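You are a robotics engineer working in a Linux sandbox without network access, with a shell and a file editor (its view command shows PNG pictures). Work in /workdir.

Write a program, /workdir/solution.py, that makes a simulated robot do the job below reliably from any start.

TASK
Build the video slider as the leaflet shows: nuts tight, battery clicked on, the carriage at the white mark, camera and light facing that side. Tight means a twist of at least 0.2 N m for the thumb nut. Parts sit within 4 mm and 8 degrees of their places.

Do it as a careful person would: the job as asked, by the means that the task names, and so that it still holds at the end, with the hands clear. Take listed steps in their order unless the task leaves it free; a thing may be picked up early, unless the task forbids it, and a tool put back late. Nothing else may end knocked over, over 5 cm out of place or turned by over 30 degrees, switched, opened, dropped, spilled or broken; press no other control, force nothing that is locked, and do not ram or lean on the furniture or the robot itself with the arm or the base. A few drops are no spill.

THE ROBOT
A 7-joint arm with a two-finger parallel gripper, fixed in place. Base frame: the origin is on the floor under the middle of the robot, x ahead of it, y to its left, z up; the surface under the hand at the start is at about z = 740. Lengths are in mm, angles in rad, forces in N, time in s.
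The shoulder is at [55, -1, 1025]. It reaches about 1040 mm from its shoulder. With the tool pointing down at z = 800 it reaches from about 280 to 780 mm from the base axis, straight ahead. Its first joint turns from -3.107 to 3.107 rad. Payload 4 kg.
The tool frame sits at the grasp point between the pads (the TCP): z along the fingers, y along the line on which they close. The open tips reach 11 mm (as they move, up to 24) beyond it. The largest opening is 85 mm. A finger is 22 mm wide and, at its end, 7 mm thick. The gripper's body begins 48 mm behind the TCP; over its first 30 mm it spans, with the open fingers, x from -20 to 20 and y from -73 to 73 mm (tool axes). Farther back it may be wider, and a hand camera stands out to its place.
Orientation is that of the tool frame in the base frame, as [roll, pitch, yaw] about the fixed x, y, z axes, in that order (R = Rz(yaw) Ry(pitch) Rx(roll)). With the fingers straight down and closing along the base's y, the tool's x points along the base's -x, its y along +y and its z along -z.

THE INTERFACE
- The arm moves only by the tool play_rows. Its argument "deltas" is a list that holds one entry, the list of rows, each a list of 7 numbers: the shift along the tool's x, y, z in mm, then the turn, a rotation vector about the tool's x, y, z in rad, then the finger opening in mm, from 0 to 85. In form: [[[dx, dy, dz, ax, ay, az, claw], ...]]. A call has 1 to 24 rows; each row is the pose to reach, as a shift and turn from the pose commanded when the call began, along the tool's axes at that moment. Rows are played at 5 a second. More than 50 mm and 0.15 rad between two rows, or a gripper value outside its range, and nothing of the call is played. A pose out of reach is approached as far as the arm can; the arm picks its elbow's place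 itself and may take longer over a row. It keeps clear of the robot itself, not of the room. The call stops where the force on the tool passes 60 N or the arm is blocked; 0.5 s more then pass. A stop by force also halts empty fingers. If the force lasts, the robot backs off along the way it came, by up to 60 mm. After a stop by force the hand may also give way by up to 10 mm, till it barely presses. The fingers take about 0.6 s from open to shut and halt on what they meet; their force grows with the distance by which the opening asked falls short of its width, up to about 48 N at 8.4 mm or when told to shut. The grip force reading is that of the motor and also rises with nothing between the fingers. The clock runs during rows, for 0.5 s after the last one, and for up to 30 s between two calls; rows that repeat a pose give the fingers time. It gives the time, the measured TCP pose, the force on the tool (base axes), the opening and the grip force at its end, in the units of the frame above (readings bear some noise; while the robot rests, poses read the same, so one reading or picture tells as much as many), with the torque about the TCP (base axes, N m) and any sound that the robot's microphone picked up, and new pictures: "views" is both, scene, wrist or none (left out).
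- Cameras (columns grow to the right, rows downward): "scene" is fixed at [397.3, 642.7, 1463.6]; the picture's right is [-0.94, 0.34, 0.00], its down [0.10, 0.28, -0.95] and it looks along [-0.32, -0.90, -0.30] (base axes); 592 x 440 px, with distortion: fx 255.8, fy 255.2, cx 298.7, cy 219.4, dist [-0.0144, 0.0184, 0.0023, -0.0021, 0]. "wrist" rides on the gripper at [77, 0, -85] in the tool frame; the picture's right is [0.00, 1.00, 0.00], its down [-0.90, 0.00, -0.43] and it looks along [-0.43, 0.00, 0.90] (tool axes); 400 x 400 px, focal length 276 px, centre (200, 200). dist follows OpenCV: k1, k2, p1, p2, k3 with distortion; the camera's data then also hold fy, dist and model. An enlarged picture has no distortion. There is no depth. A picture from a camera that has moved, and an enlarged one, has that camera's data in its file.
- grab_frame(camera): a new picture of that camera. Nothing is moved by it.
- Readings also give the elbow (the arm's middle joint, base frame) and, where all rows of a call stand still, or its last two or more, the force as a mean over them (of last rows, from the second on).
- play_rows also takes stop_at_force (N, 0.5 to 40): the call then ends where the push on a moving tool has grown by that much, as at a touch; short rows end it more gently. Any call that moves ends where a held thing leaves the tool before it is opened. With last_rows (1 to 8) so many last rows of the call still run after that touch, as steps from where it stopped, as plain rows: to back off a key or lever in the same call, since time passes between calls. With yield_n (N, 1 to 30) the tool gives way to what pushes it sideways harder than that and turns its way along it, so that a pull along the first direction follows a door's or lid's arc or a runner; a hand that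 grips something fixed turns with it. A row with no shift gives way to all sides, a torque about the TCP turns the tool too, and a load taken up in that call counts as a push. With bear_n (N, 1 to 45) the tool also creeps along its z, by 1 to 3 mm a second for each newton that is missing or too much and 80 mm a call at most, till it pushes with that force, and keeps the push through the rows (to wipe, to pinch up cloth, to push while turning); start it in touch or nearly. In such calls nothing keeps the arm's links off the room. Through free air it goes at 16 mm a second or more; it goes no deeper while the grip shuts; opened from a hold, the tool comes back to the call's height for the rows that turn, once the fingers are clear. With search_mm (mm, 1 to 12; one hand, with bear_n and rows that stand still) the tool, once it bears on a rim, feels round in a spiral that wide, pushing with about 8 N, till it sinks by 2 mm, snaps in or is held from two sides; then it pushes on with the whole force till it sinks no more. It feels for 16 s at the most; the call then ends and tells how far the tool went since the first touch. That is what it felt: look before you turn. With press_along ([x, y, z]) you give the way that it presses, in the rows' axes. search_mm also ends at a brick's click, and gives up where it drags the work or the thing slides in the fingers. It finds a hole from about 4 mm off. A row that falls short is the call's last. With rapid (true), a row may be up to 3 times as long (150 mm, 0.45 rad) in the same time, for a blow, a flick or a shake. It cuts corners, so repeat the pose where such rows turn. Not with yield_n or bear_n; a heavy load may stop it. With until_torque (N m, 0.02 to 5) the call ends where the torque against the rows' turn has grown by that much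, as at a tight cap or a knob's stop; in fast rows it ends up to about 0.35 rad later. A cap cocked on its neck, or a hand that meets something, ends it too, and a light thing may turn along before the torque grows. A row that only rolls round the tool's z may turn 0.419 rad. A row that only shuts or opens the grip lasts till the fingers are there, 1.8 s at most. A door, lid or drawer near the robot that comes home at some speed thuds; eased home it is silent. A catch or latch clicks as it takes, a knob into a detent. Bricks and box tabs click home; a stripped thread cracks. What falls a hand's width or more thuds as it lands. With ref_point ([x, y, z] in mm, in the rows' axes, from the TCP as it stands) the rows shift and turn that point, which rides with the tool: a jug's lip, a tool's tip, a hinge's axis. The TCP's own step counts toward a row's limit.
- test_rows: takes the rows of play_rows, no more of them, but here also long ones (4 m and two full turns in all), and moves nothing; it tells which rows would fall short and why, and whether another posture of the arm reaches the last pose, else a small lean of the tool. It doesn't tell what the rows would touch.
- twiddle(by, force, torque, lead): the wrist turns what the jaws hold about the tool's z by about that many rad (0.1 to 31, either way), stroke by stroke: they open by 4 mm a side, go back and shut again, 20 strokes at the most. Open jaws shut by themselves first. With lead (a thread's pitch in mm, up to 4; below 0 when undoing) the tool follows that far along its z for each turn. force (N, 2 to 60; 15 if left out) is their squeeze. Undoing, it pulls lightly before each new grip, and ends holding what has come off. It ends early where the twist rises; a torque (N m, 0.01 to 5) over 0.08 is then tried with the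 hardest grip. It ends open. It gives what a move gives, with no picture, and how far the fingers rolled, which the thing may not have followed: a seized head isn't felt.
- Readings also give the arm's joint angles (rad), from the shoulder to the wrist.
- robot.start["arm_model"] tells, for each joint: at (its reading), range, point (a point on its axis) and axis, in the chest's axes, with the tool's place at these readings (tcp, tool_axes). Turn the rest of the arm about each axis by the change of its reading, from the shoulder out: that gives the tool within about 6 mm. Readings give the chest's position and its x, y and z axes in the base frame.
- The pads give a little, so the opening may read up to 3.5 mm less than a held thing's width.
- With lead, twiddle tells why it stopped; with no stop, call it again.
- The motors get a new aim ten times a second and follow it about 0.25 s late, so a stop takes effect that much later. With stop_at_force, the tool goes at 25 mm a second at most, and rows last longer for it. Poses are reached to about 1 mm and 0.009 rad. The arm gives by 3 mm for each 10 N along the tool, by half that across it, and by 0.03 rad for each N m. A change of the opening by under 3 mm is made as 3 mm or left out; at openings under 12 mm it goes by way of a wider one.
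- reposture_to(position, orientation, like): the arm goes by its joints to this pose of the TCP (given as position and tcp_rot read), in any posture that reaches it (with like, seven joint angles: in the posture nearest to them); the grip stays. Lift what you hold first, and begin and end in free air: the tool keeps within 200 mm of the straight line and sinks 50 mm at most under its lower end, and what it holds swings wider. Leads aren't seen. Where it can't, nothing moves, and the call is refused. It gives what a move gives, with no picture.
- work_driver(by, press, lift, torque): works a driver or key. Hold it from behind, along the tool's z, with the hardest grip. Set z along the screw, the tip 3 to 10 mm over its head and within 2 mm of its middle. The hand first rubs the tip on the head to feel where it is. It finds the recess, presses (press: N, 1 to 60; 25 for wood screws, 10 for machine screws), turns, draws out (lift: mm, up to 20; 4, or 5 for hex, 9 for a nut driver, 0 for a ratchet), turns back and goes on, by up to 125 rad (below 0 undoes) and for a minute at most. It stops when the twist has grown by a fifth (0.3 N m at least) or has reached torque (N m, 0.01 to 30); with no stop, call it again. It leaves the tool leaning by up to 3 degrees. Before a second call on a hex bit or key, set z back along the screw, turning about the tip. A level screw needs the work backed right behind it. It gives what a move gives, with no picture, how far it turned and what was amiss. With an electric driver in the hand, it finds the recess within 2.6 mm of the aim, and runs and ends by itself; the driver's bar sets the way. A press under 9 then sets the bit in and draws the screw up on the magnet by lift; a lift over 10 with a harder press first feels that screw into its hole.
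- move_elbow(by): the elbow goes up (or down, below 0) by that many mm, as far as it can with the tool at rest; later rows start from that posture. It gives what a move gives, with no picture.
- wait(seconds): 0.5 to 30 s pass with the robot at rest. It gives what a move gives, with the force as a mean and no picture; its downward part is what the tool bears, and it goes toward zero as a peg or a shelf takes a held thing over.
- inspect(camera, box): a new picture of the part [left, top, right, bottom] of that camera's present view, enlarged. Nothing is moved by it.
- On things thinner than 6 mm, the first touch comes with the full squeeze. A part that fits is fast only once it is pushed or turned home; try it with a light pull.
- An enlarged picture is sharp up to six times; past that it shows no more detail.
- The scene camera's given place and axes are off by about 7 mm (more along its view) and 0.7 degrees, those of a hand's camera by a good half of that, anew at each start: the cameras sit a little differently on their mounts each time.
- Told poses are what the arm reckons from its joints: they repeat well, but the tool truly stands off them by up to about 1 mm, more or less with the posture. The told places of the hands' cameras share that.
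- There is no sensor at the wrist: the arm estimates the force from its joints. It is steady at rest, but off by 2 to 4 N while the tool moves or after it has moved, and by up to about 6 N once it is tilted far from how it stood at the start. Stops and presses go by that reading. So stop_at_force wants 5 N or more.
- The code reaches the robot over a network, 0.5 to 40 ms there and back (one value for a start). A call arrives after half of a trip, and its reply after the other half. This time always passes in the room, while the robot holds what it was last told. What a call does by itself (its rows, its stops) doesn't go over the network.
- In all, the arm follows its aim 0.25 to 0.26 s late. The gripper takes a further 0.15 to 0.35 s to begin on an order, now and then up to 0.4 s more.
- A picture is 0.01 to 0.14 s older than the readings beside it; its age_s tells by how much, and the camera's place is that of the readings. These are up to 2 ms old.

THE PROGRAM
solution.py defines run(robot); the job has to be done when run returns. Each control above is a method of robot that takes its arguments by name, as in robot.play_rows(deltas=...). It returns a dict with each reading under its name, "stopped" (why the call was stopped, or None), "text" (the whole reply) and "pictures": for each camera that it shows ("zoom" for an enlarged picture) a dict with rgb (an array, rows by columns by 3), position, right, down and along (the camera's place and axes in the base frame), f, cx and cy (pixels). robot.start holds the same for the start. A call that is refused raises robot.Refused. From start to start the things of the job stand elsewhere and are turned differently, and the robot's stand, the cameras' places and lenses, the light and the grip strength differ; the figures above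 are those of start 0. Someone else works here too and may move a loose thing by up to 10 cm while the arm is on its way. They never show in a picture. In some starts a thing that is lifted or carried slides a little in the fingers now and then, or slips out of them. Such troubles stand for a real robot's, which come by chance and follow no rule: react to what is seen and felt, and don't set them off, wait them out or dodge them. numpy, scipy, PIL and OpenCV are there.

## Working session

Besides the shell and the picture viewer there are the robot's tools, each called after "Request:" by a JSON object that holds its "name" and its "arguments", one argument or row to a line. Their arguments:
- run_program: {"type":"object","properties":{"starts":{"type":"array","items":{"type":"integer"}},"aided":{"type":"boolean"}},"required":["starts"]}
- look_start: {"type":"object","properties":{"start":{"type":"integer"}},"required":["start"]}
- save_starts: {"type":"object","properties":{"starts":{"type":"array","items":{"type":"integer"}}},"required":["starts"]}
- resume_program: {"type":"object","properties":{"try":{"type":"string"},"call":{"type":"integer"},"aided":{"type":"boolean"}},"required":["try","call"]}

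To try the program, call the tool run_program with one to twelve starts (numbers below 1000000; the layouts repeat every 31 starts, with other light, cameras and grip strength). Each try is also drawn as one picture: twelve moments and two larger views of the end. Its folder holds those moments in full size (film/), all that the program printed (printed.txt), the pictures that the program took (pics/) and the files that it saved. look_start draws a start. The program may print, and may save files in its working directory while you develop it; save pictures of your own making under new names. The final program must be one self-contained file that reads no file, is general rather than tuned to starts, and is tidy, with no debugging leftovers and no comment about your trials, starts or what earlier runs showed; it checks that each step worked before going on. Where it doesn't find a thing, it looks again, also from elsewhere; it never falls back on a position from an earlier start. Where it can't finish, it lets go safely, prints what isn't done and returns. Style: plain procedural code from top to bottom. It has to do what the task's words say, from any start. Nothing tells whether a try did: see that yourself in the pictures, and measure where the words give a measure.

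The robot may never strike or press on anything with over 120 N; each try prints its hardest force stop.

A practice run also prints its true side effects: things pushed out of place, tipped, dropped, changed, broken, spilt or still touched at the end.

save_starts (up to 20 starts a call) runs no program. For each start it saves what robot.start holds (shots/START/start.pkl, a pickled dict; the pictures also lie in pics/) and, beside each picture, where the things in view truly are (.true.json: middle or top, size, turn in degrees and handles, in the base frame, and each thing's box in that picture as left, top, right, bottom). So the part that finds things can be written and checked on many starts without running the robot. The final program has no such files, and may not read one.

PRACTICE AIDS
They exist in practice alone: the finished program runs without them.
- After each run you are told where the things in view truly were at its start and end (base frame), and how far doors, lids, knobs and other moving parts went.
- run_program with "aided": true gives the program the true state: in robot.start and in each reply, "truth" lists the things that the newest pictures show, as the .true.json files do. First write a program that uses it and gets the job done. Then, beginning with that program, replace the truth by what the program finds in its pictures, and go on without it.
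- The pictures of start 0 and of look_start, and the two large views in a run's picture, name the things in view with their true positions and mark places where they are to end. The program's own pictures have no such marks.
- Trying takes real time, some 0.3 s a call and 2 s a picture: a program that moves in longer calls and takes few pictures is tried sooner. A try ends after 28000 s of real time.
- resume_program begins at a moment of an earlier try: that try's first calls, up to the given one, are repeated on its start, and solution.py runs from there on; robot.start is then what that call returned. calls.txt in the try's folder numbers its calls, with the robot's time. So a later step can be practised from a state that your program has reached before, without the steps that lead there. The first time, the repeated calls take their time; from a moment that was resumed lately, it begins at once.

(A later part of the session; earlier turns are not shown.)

```bash
cd /workdir && wc -l src/*.py && ls runs | tail -20
```

```text
   29 src/00_head.py
  189 src/10_geometry.py
  139 src/20_parts.py
  172 src/30_arm.py
  345 src/40_vision.py
  100 src/45_spot.py
  312 src/50_look.py
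  343 src/60_handle.py
  224 src/70_job.py
 1853 total
014_start0
015_start0
016_start1
016_start2
016_start3
016_start7
017_start4
017_start5
017_start6
017_start7
017_start8
017_start9
018_start0
018_start10
018_start11
018_start12
018_start13
018_start14
018_start15
018_start35
```

```bash
cd /workdir && cat src/00_head.py src/10_geometry.py src/20_parts.py src/30_arm.py
```

```text
"""Builds the video slider that the leaflet shows.

Every part has a small model of boxes and drums. The hand camera finds the parts
by fitting the models' edges to its pictures. Each part is then gripped, measured
again in the fingers and over its seat, set in, and looked at once more.
Lengths are in mm, angles in rad, forces in N. Poses are 4x4 matrices.
"""
from functools import lru_cache
from operator import itemgetter
from types import SimpleNamespace

import cv2
import numpy as np
from scipy.spatial.transform import Rotation

TURN = 2 * np.pi
BENCH = 740.0

# Hue ranges in degrees; the other colours are shades of grey.
HUES = {'red': (-22, 11), 'wood': (5, 38), 'orange': (17, 40), 'yellow': (30, 64), 'gold': (30, 66),
        'lime': (62, 105), 'teal': (160, 195), 'blue': (195, 232), 'purple': (250, 295)}
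COLOURS = [*HUES, 'grey', 'dark', 'white']

state = SimpleNamespace()


class Trouble(Exception):
    """A step did not work as it should."""


# ---------------------------------------------------------------- poses

X, Y, Z = np.eye(3)
inv = np.linalg.inv
norm = np.linalg.norm
first = itemgetter(0)


def unit(v):
    return v / np.maximum(norm(v, axis=-1, keepdims=True), 1e-9)


def wrap(angle):
    return (angle + np.pi) % (2 * np.pi) - np.pi


def pose(place=(0, 0, 0), turn=(0, 0, 0)):
    """A 4x4 pose from a place and a rotation vector."""
    T = np.eye(4)
    T[:3, :3] = cv2.Rodrigues(np.array(turn, float))[0]
    T[:3, 3] = place
    return T


def turn_of(T):
    return Rotation.from_matrix(T[:3, :3]).as_rotvec()


def yaw_of(T):
    return np.arctan2(T[1, 0], T[0, 0])


def moved(T, shift=(0, 0, 0), turn=(0, 0, 0)):
    """T shifted, and turned about its own origin, both in base axes."""
    return pose(T[:3, 3] + shift, turn) @ pose(-T[:3, 3]) @ T


def apply(T, points):
    return points @ T[:3, :3].T + T[:3, 3]


def swing(a, b):
    """The shortest turn that takes direction a to direction b."""
    axis = np.cross(a, b)
    return unit(axis) * np.arctan2(norm(axis), a @ b)


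def bearing(angle):
    return np.array([np.cos(angle), np.sin(angle), 0.0])


# ---------------------------------------------------------------- shapes
# A shape is convex. It has planes (normal, offset) that bound it, skin points
# (place, normal) and edge points (place, the two normals that meet there,
# rounding radius, weight of the edge where it is not on the silhouette).

def spaced(low, high, step):
    count = max(1, int((high - low) / step + 0.63))
    return low + (high - low) * (np.arange(count) + 0.5) / count


def box(xs, ys, zs, colour='grey', rounding=0.3, step=2.0):
    """Each extent is a pair of bounds, or a width that is centred on zero."""
    span = np.array([s if np.ndim(s) else (-s / 2, s / 2) for s in (xs, ys, zs)], float)
    span.sort(axis=1)
    axes = np.eye(3)
    planes, edges, skin = [], [], []
    for i, j, k in ((0, 1, 2), (1, 2, 0), (2, 0, 1)):
        for side in (0, 1):
            n = axes[i] * (2 * side - 1)
            face = axes[i] * span[i, side]
            planes.append([*n, n @ face])
            skin += [[*(face + axes[j] * a + axes[k] * b), *n]
                     for a in spaced(*span[j], 2.5 * step) for b in spaced(*span[k], 2.5 * step)]
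            for other in (0, 1):
                m = axes[j] * (2 * other - 1)
                corner = face + axes[j] * span[j, other] - rounding * (n + m)
                edges += [[*(corner + axes[k] * a), *n, *m, rounding, 1 / (1 + 8 * rounding ** 2)]
                          for a in spaced(span[k, 0] + rounding, span[k, 1] - rounding, step)]
    return SimpleNamespace(planes=np.array(planes), edges=np.array(edges), skin=np.array(skin), colour=colour)


def drum(diameter, low, high, colour='grey', axis=2, middle=(0, 0, 0), step=2.0):
    w, u, v = np.roll(np.eye(3), -axis, axis=0)
    middle, r = np.array(middle, float), diameter / 2

    def out(a):
        return np.cos(a) * u + np.sin(a) * v

    planes = [[*w, high + middle @ w], [*-w, -low - middle @ w]]
    planes += [[*out(a), 0.98 * r + middle @ out(a)] for a in spaced(0, TURN, TURN / 16)]
    edges = [[*(middle + h * w), *out(a), *out(a + TURN / 8), r, 0]
             for a in spaced(0, TURN, TURN / 8) for h in spaced(low, high, step)]
    skin = [[*(middle + r * out(a) + h * w), *out(a)] for a in spaced(0, TURN, 5 / r) for h in spaced(low, high, 5)]
    for h, n in ((low, -w), (high, w)):
        edges += [[*(middle + r * out(a) + h * w), *n, *out(a), 0, 1] for a in spaced(0, TURN, min(2 / r, 0.3))]
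        skin += [[*(middle + s * out(a) + h * w), *n] for s in spaced(0, r, 5) for a in spaced(0, TURN, 5 / s)]
    return SimpleNamespace(planes=np.array(planes), edges=np.array(edges), skin=np.array(skin), colour=colour)


def dome(diameter, height, colour):
    """The upper half of a ball whose middle is at that height."""
    def out(a, b):
        return np.cos(b) * bearing(a) + np.sin(b) * Z

    middle, r = height * Z, diameter / 2
    normals = [out(a, b) for a in spaced(0, TURN, 0.6) for b in (0.2, 0.7, 1.2)]
    planes = [[*-Z, -height]] + [[*n, 0.92 * r + n @ middle] for n in normals]
    edges = [[*middle, *out(a, 0), *Z, r, 0] for a in spaced(0, TURN, 2 / r)]
    skin = [[*(middle + r * n), *n] for n in normals]
    return SimpleNamespace(planes=np.array(planes), edges=np.array(edges), skin=np.array(skin), colour=colour)


def rim(shape, normal=Z):
    """Only the outline of one face of a shape: the mouth of a hole, or a print."""
    one, other = (shape.edges[:, i:i + 3] @ normal > 0.99 for i in (3, 6))
    return SimpleNamespace(planes=None, edges=shape.edges[one | other], skin=shape.skin[:0], colour=None)


def unseen(shape):
    """A box that only takes up room."""
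    return SimpleNamespace(planes=shape.planes, edges=shape.edges[:0], skin=shape.skin[:0], colour=None)


def corners_of(planes):
    """The corners of a box."""
    return np.array(np.meshgrid(*planes[:, 3].reshape(3, 2) * (-1, 1))).reshape(3, -1).T


def distance(solids, points):
    """How far the points lie outside all the solids; below zero inside."""
    return np.min([(points @ s[:, :3].T - s[:, 3]).max(axis=-1) for s in solids], axis=0)


def model(*shapes):
    """Shapes joined to one body, without the edges that lie flush or inside."""
    solids = [s.planes for s in shapes if s.planes is not None]
    edges = []
    for shape in shapes:
        e = shape.edges
        others = [s for s in solids if s is not shape.planes]
        if shape.planes is not None and others:
            n, m = e[:, 3:6], e[:, 6:9]
            corner = e[:, :3] + e[:, 9:10] * np.where(e[:, 10:] > 0, n + m, unit(n + m))
            beyond, left, right = (distance(others, corner + 0.3 * (a * n + b * m)) < 0
                                   for a, b in ((1, 1), (1, -1), (-1, 1)))
            e = e[beyond.astype(int) == left.astype(int) + right]
        edges.append(e)
    edges = np.vstack(edges)
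    skin = np.vstack([s.skin for s in shapes])
    colours = np.array([COLOURS.index(s.colour) for s in shapes for _ in s.skin])
    bare = distance(solids, skin[:, :3] + 0.5 * skin[:, 3:]) > 0
    cloud = np.vstack([skin[bare, :3], edges[:, :3] + edges[:, 9:10] * unit(edges[:, 3:6] + edges[:, 6:9])])
    middle = (cloud.min(axis=0) + cloud.max(axis=0)) / 2
    bulk = np.vstack([cloud] + [corners_of(s.planes) for s in shapes if not len(s.edges)])
    low, high = bulk.min(axis=0), bulk.max(axis=0)
    return SimpleNamespace(solids=solids, edges=edges, skin=skin[bare], colours=colours[bare], cloud=cloud, low=low,
                           high=high, middle=middle, radius=norm(bulk - middle, axis=1).max(), templates={})


def hidden(solids, points, eye):
    """Which points have one of the solids between them and the eye."""
    rays = eye - points
    result = np.zeros(len(points), bool)
    for s in solids:
        speed = rays @ s[:, :3].T + 1e-12
        at = (s[:, 3] - 0.05 - points @ s[:, :3].T) / speed
        enter = np.where(speed < 0, at, 0).max(axis=1, initial=0)
        result |= enter < np.where(speed > 0, at, 1).min(axis=1, initial=1)
    return result


def contour(body, eye):
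    """The edge points of a body that the eye sees, the directions across them, and their weights."""
    e = body.edges
    sight = eye - e[:, :3]
    a = (sight * e[:, 3:6]).sum(axis=1) - e[:, 9]
    b = (sight * e[:, 6:9]).sum(axis=1) - e[:, 9]
    facing = (a * b < 0) | ((a > 0) & (b > 0) & (e[:, 10] > 0))
    e, a, b = e[facing], a[facing, None], b[facing, None]
    n, m, rounding, outline = e[:, 3:6], e[:, 6:9], e[:, 9:10], a * b < 0
    normal = unit(np.where(outline, abs(b) * n + abs(a) * m, n + m))
    points = e[:, :3] + rounding * normal
    sideways = np.cross(unit(np.cross(n, m)), unit(points - eye))
    across = np.where(outline, normal, unit(sideways))
    weight = np.where(outline[:, 0], 1.0, e[:, 10]) * norm(sideways, axis=1)
    seen = ~hidden(body.solids, points + 0.6 * rounding * (e[:, 10:] > 0) * unit(n + m), eye)
    return points[seen], across[seen], weight[seen]


# ---------------------------------------------------------------- the parts
# A part's origin is under its middle, with z up as it sits in the slider.
# The base's x runs along the rods, and its white mark is on the -y side.

SIDES = (1, -1)
STUD_X = 159.2
ROD_Y = 18.0
LONG = 150.0  # a body of a greater radius is looked at end by end

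# How far a rough pose may be off: three shifts and three turns.
FLAT = (15, 15, 0.5, 0.003, 0.003, 0.3)
LEANING = (15, 15, 1.0, 0.05, 0.05, 0.3)
LOOSE = (15, 15, 4.0, 0.15, 0.15, 0.3)


def spins(count, axis=Z, flip_at=None):
    """The poses in which a part looks the same: turns about an axis, and perhaps end for end."""
    result = [pose(turn=axis * TURN * k / count) for k in range(count)]
    if flip_at is not None:
        result += [T @ pose(2 * flip_at * axis, np.roll(axis, 1) * np.pi) for T in result]
    return result


def grip(height, across, width, depths, cost=0.0, aside=0.0):
    """Two opposite faces to hold at that height, and how far beyond it the finger tips may go."""
    middle = height * Z + aside * np.cross(across, Z)
    return SimpleNamespace(middle=middle, across=across, width=width, depths=depths, cost=cost)


def kind(body, alike, grips=(), count=1, heights=(0.0,), squeeze=9.0, play=FLAT, stiff=False):
    """The heights are those over the bench at which a loose, upright one may be. A stiff one is a push fit."""
    return SimpleNamespace(body=body, alike=alike, grips=grips, count=count, squeeze=squeeze, play=play, stiff=stiff,
                           stances=[pose(Z * (BENCH + height)) for height in heights])


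def grooved(length, slab, ribs, colour):
    """A slab with three ribs, between which the two rods lie."""
    return [box(length, 58.8, slab, colour), box(length, 20, ribs, colour),
            *(box(length, (26.1 * s, 29.4 * s), ribs, colour) for s in SIDES)]


def pocket(x, length, width, top, y=0.0):
    return rim(box((x - length / 2, x + length / 2), (y - width / 2, y + width / 2), (0, top), rounding=0))


KINDS = {
    'carriage': kind(
        model(*grooved(190, (6, 25.4), (0, 6), 'blue'), pocket(0, 37, 37, 25.4), pocket(46, 11, 30.8, 25.4),
              *(pocket(80 * s, 12.9, 12.9, 25.4) for s in SIDES), rim(drum(21.3, 0, 25.4, middle=(-48, 0, 0)))),
        spins(1), [grip(14, Y, 58.8, (8, 4, 0))]),
    'base': kind(
        model(box(356, 80, (0, 11.8), 'dark', 0.8, 3), pocket(0, 12.2, 14.4, 12, y=-33.1),
              *(box((172.2 * s, 178 * s), 60, (11.8, 37.6), 'dark', 0.5) for s in SIDES),
              *(drum(6, 11.8, 60.5, middle=(STUD_X * s, 0, 0)) for s in SIDES)),
        spins(1)),
    'leaflet': kind(
        model(box(420, (0, 150), (-2, 0), 'white', 0, 6), unseen(box(420, (0, 297), (-150, -2), step=50)),
              unseen(box(420, (150, 297), (-2, 0), step=50))),
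        spins(1), count=0),
    'stand': kind(
        model(box(120, 110, (0, 19.6), 'wood', step=3), pocket(-35.5, 12, 32.3, 19.6, y=-30)), spins(1)),
    'rod': kind(
        model(drum(15, -151, 151, axis=0, step=18), drum(15, -171, -151, axis=0), drum(15, 151, 171, axis=0)),
        spins(24, X, 0), [grip(0, Y, 15, (5.5, 4, 2.5))], 2, (7.5, 19.3)),
    'windscreen': kind(
        model(drum(32, 0, 30.4, 'yellow'), dome(31.6, 29.4, 'yellow')),
        spins(24), [grip(19, Y, 32, (9, 5, 1))], squeeze=5.0),
    'riser': kind(
        model(box(36, 36, (0, 24), 'gold', 1.5), box(12, 12, (24, 32), 'grey', 0.6)),
        spins(4), [grip(16, Y, 36, (6, 3, 0))]),
    'drive': kind(
        model(box(10, 30, (0, 52), 'purple', 2)),
        spins(2, flip_at=26), [grip(38, Y, 30, (10, 5, 2, -2)), grip(38, X, 10, (10, 5, 0), 0.1)]),
    'battery': kind(
        model(box(44, 26, (0, 18), 'teal', 2.3)),
        spins(2, flip_at=9), [grip(10, Y, 26, (6, 3, 0)), grip(11, X, 44, (5, 3, 0), 1), grip(9, Z, 18, (6, 0), 2)]),
    'level': kind(
        model(drum(20, 0.3, 15.8, 'lime'), rim(drum(4.7, 0, 15.8))),
        spins(24), [grip(11, Y, 20, (4, 2, 0.5)), grip(8, Z, 15.5, (4, 1), 2)]),
    'clamp': kind(
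        model(*grooved(24, (6.4, 15.5), (0, 6.4), 'red'), rim(drum(7.5, 0, 15.5)), rim(drum(7.5, 0, 15.5), -Z)),
        spins(2), [grip(9.5, Y, 58.8, (6, 3, 0.5)), grip(9.5, X, 24, (6, 3, 0.5), 1),
                   *(grip(9.5, X, 24, (3, 0.5), 2.5, 19 * s) for s in SIDES)], 2),
    'camera': kind(
        model(box(58, 36, (0, 43.6), 'white'), drum(28.5, -30.7, -18, 'dark', 1, (0, 0, 23.7)),
              *(box((22.9 * s, 25.4 * s), 24, (43.6, 47.5), 'white') for s in SIDES)),
        spins(1), [grip(28, X, 58, (14, 8, 2)), grip(22, Z, 43.6, (4, -2), 3)]),
    'light': kind(
        model(box(46, 26, (0, 43.8)), box(46, (-20.5, -13), (0, 5.8)),
              *(box((19.8 * s, 23 * s), (-17.4, -13), (5.8, 43.8)) for s in SIDES),
              *(box((16.1 * s, 23 * s), (-20.5, -17.4), (5.8, 43.8)) for s in SIDES)),
        spins(1), [grip(28, X, 46, (14, 8, 2)), grip(28, Y, 26, (12, 6), 0.6), grip(22, Z, 43.8, (4, -2), 3)]),
    'saddle': kind(
        model(*grooved(24, (0, 12.7), (12.7, 19.5), 'grey'), rim(drum(7.3, 0, 19.5)), rim(drum(7.3, 0, 19.5), -Z)),
        spins(2), [grip(11, Y, 58.8, (7, 4, 1)), grip(10, X, 24, (6, 3, 0), 3),
                   *(grip(7, X, 24, (3, 1), 4, 19 * s) for s in SIDES)], 2),
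    'microphone': kind(
        model(box(22, 22, (0, 21.8), 'dark'), drum(16, 21.8, 58.3), rim(drum(13, 0, 59.8))),
        spins(4), [grip(44, bearing(k * TURN / 24), 16, (14, 8, 2, -4), 0.1 * min(k, 6 - k)) for k in range(6)]),
    'nut': kind(
        model(drum(26.1, 5, 16.2, 'dark'), drum(16, 0, 5, 'dark'), rim(drum(7.8, 0, 16.2))),
        spins(24), [grip(10, Y, 26, (6, 4, 1))], 2),
    'post': kind(
        model(box(12, 12, (0, 70), 'grey', 0.7)),
        spins(4, flip_at=35), [grip(56, Y, 12, (12, 6, 2, -2))], 2, (4.7, 0.0), play=LEANING),
    'filter': kind(
        model(box(38.6, 3.2, (0, 56), 'orange', 0.5, 1.2)),
        spins(2, flip_at=28), [grip(50, Y, 3.2, (7, 4, 2)), grip(52, X, 38.6, (0.5, 0, -0.6), 3)],
        heights=(4.6,), play=LEANING, stiff=True),
}


# ---------------------------------------------------------------- the hand

def tip_of(opening):
    """How far the finger tips reach beyond the TCP."""
    return 24.0 - 55 * (1 - np.sqrt(1 - ((opening / 2 - 5.5) / 57.15) ** 2))


@lru_cache(maxsize=None)
def hand_at(opening):
    """The hand in the tool frame: its pads, its fingers with the pads, and all of it."""
    def pair(xs, inner, outer, zs):
        return [box(xs, (inner * s, outer * s), zs, rounding=0, step=5) for s in SIDES]

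    half, tip = opening / 2, tip_of(opening)
    pads = pair(22, half, half + 7.3, (tip - 37, tip))
    links = [*pair(18, half + 7.3, half + 14, (tip - 37, tip - 6)), *pair(39, half, half + 27, (tip - 50, tip - 37)),
             *pair(39, 0.8 * half, min(half + 34, 73), (tip - 60, tip - 50)), box(76, 76, (-70, -62), step=8)]
    palm = [box(40, 124 + opening / 4, (-92, tip - 60), step=8), box(84, 84, (-170, -72), step=12),
            box((35, 105), 46, (-128, -72), step=8), box((30, 80), 98, (-175, -128), step=12),
            box(98, 98, (-365, -170), step=20)]
    return SimpleNamespace(pads=model(*pads), fingers=model(*pads, *links), rest=model(*links, *palm))


def hand(opening):
    return hand_at(int(round(min(max(opening, 0), 85))))


# ---------------------------------------------------------------- the arm

UPPER_ARM, FOREARM, HAND_LENGTH = 421.0, 314.0, 310.0
FULL_STRETCH = 731.0
CRUISE = BENCH + 95


def note(reply):
    state.tool = pose(reply['position'], Rotation.from_euler('xyz', reply['tcp_rot']).as_rotvec())
    state.roll, state.opening = reply['joint angles'][6], reply['opening']
    sound = reply.get('heard') or ''
    state.clicked = (state.clicked or 'snap' in sound or 'click' in sound) and 'pop' not in sound
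    return reply


def azimuth(place):
    return np.arctan2(place[1] - state.shoulder[1], place[0] - state.shoulder[0])


def posture(T):
    """How far the wrist is from the shoulder, and the angles of its three joints, with the elbow up."""
    wrist = T[:3, 3] - HAND_LENGTH * T[:3, 2] - state.shoulder
    stretch, out = norm(wrist), unit(wrist * (1, 1, 0))
    side = np.array([-out[1], out[0], 0])
    cosine = (FOREARM ** 2 + stretch ** 2 - UPPER_ARM ** 2) / (2 * FOREARM * stretch)
    pitch = np.arcsin(wrist[2] / stretch) - np.arccos(min(max(cosine, -1), 1))
    forearm, under = np.cos(pitch) * out + np.sin(pitch) * Z, np.sin(pitch) * out - np.cos(pitch) * Z
    x, y, z = forearm @ T[:3, :3]
    return SimpleNamespace(stretch=stretch, swivel=np.arctan2(side @ T[:3, 2], under @ T[:3, 2]),
                           bend=np.arctan2(np.hypot(x, y), z), roll=np.arctan2(y, x))


def strain(T):
    """How awkward a pose of the tool is for the arm; endless where it cannot be reached."""
    p = posture(T)
    if not 250 < p.stretch < FULL_STRETCH or p.bend > 1.95 or abs(p.swivel) > 1.2 or abs(p.roll) > 2.8:
        return np.inf
    return (max(p.stretch - 690, 0) / 50) ** 2 + 2 * max(abs(p.roll) - 2.3, 0) ** 2 + 0.4 * p.swivel ** 2


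def tool_pose(place, tilt, twist):
    """The tool pointing down, twisted off the arm's bearing, and then tilted by a rotation vector."""
    return pose(place, tilt) @ pose(turn=Z * (azimuth(place) + twist)) @ pose(turn=X * np.pi)


def attitude(T, roll):
    """Place, tilt and twist of a pose of the tool. Its last joint tells in which round the twist is."""
    tilt = swing(-Z, T[:3, 2])
    twist = yaw_of(pose(turn=-tilt) @ T) - azimuth(T[:3, 3])
    return np.array([*T[:3, 3], *tilt, roll + wrap(twist - roll)])


def leg(start, end, speed):
    """The rows from one attitude to another, with a soft start and end."""
    change = end - start
    turning = norm(change[3:6]) + abs(change[6]) + 1.3 * abs(wrap(azimuth(end) - azimuth(start)))
    count = int(np.ceil(1.5 * max(5 * norm(change[:3]) / speed, turning / 0.14)))
    shares = np.arange(1, count + 1) / max(count, 1)
    return [tool_pose(a[:3], a[3:6], a[6]) for a in start + np.outer(shares ** 2 * (3 - 2 * shares), change)]


def play(path, **options):
    """Takes the tool through the poses. Gives the last reply; a stop that was not asked for is trouble."""
    for begin in range(0, len(path), 24):
        steps = [inv(state.aim) @ T for T in path[begin:begin + 24]]
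        rows = [[float(v) for v in (*D[:3, 3], *turn_of(D), state.claw)] for D in steps]
        reply = note(state.robot.play_rows(deltas=[rows], **options))
        state.aim = state.tool if reply['stopped'] else state.aim @ steps[-1]
        log_stop(reply, options)
        if reply['stopped']:
            if not options:
                raise Trouble(f"a move was stopped ({reply['stopped']})")
            break
    return reply


def glide(goal, speed=80.0, rest=1, **options):
    """Goes straight to a pose nearby."""
    start = attitude(state.aim, state.roll)
    return play(leg(start, attitude(goal, start[6]), speed) + [goal] * rest, **options)


def set_claw(opening):
    state.claw = float(np.clip(opening, 0, 85))
    return play([state.aim] * 5)


def trim(share=0.5):
    """Rows count from the commanded pose. This moves the idea of it toward where the free tool really is."""
    error = inv(state.aim) @ state.tool
    if norm(error[:3, 3]) > 8 or norm(turn_of(error)) > 0.06:
        state.aim = state.tool
        raise Trouble('the arm fell short of its aim')
    state.aim = state.aim @ pose(share * error[:3, 3], share * turn_of(error))


# ---------------------------------------------------------------- keeping clear

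def gap_to(body, T, others):
    """The least distance from a body to the others (body, pose); 40 stands for plenty."""
    gap, points = 40.0, apply(T, body.cloud)
    for other, U in others:
        local = apply(inv(U), points)
        local = local[(np.maximum(other.low - local, local - other.high) < gap).all(axis=1)]
        if len(local):
            gap = min(gap, distance(other.solids, local).min(),
                      distance(body.solids, apply(inv(T) @ U, other.cloud)).min())
    return gap


def lowest(body, T):
    return (body.cloud @ T[2, :3]).min() + T[2, 3]


def carried(T):
    """What moves with the tool at that pose, as (body, pose)."""
    shape = hand(state.opening)
    return [(shape.pads, T), (shape.rest, T)] + ([(state.held.body, T @ state.hold)] if state.held else [])


def room(T):
    others = blockers_of(state.held)
    return min(min(gap_to(body, U, others), lowest(body, U) - BENCH) for body, U in carried(T))


def within_reach(T):
    """The pose, drawn in as far as the arm needs."""
    while posture(T).stretch > FULL_STRETCH + 2 and norm((T[:3, 3] - state.shoulder)[:2]) > 300:
        T = moved(T, -bearing(azimuth(T[:3, 3])))
    return T


def raised(a, height):
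    """An attitude lifted until the hand and its load are over that height."""
    T = tool_pose(a[:3], a[3:6], a[6])
    T = moved(T, Z * max(0, height - min(lowest(*item) for item in carried(T))))
    return attitude(within_reach(T), a[6])


def travel(goal):
    """Goes up, across and down to a pose, no higher than is needed to keep clear of everything."""
    start, end = attitude(state.aim, state.roll), attitude(goal, posture(goal).roll)
    speed = 170.0 if state.held else 235.0
    wanted = min(15, room(state.aim) - 1, room(goal) - 1)
    floor = BENCH if norm((end - start)[:2]) < 60 else CRUISE
    clearance, best = -np.inf, []
    for height in np.arange(floor, BENCH + 340, 30):
        stops = [start, raised(start, height), raised(end, height), end]
        path = [T for a, b in zip(stops, stops[1:]) for T in leg(a, b, speed)] + [goal]
        least = min(room(T) for T in path)
        if least > clearance + 0.5:
            clearance, best = least, path
        if clearance >= wanted:
            break
    if clearance < min(wanted, 2):
        raise Trouble('no free way was found')
    play(best + [goal])
    trim()


def cheapest(options, extra):
    """The best of the options (cost, item), where a slow, further cost is worked out only as far as needed."""
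    best = (np.inf, None)
    for cost, item in sorted(options, key=first):
        if cost >= best[0]:
            break
        cost += extra(item)
        if cost < best[0]:
            best = (cost, item)
    return best
```

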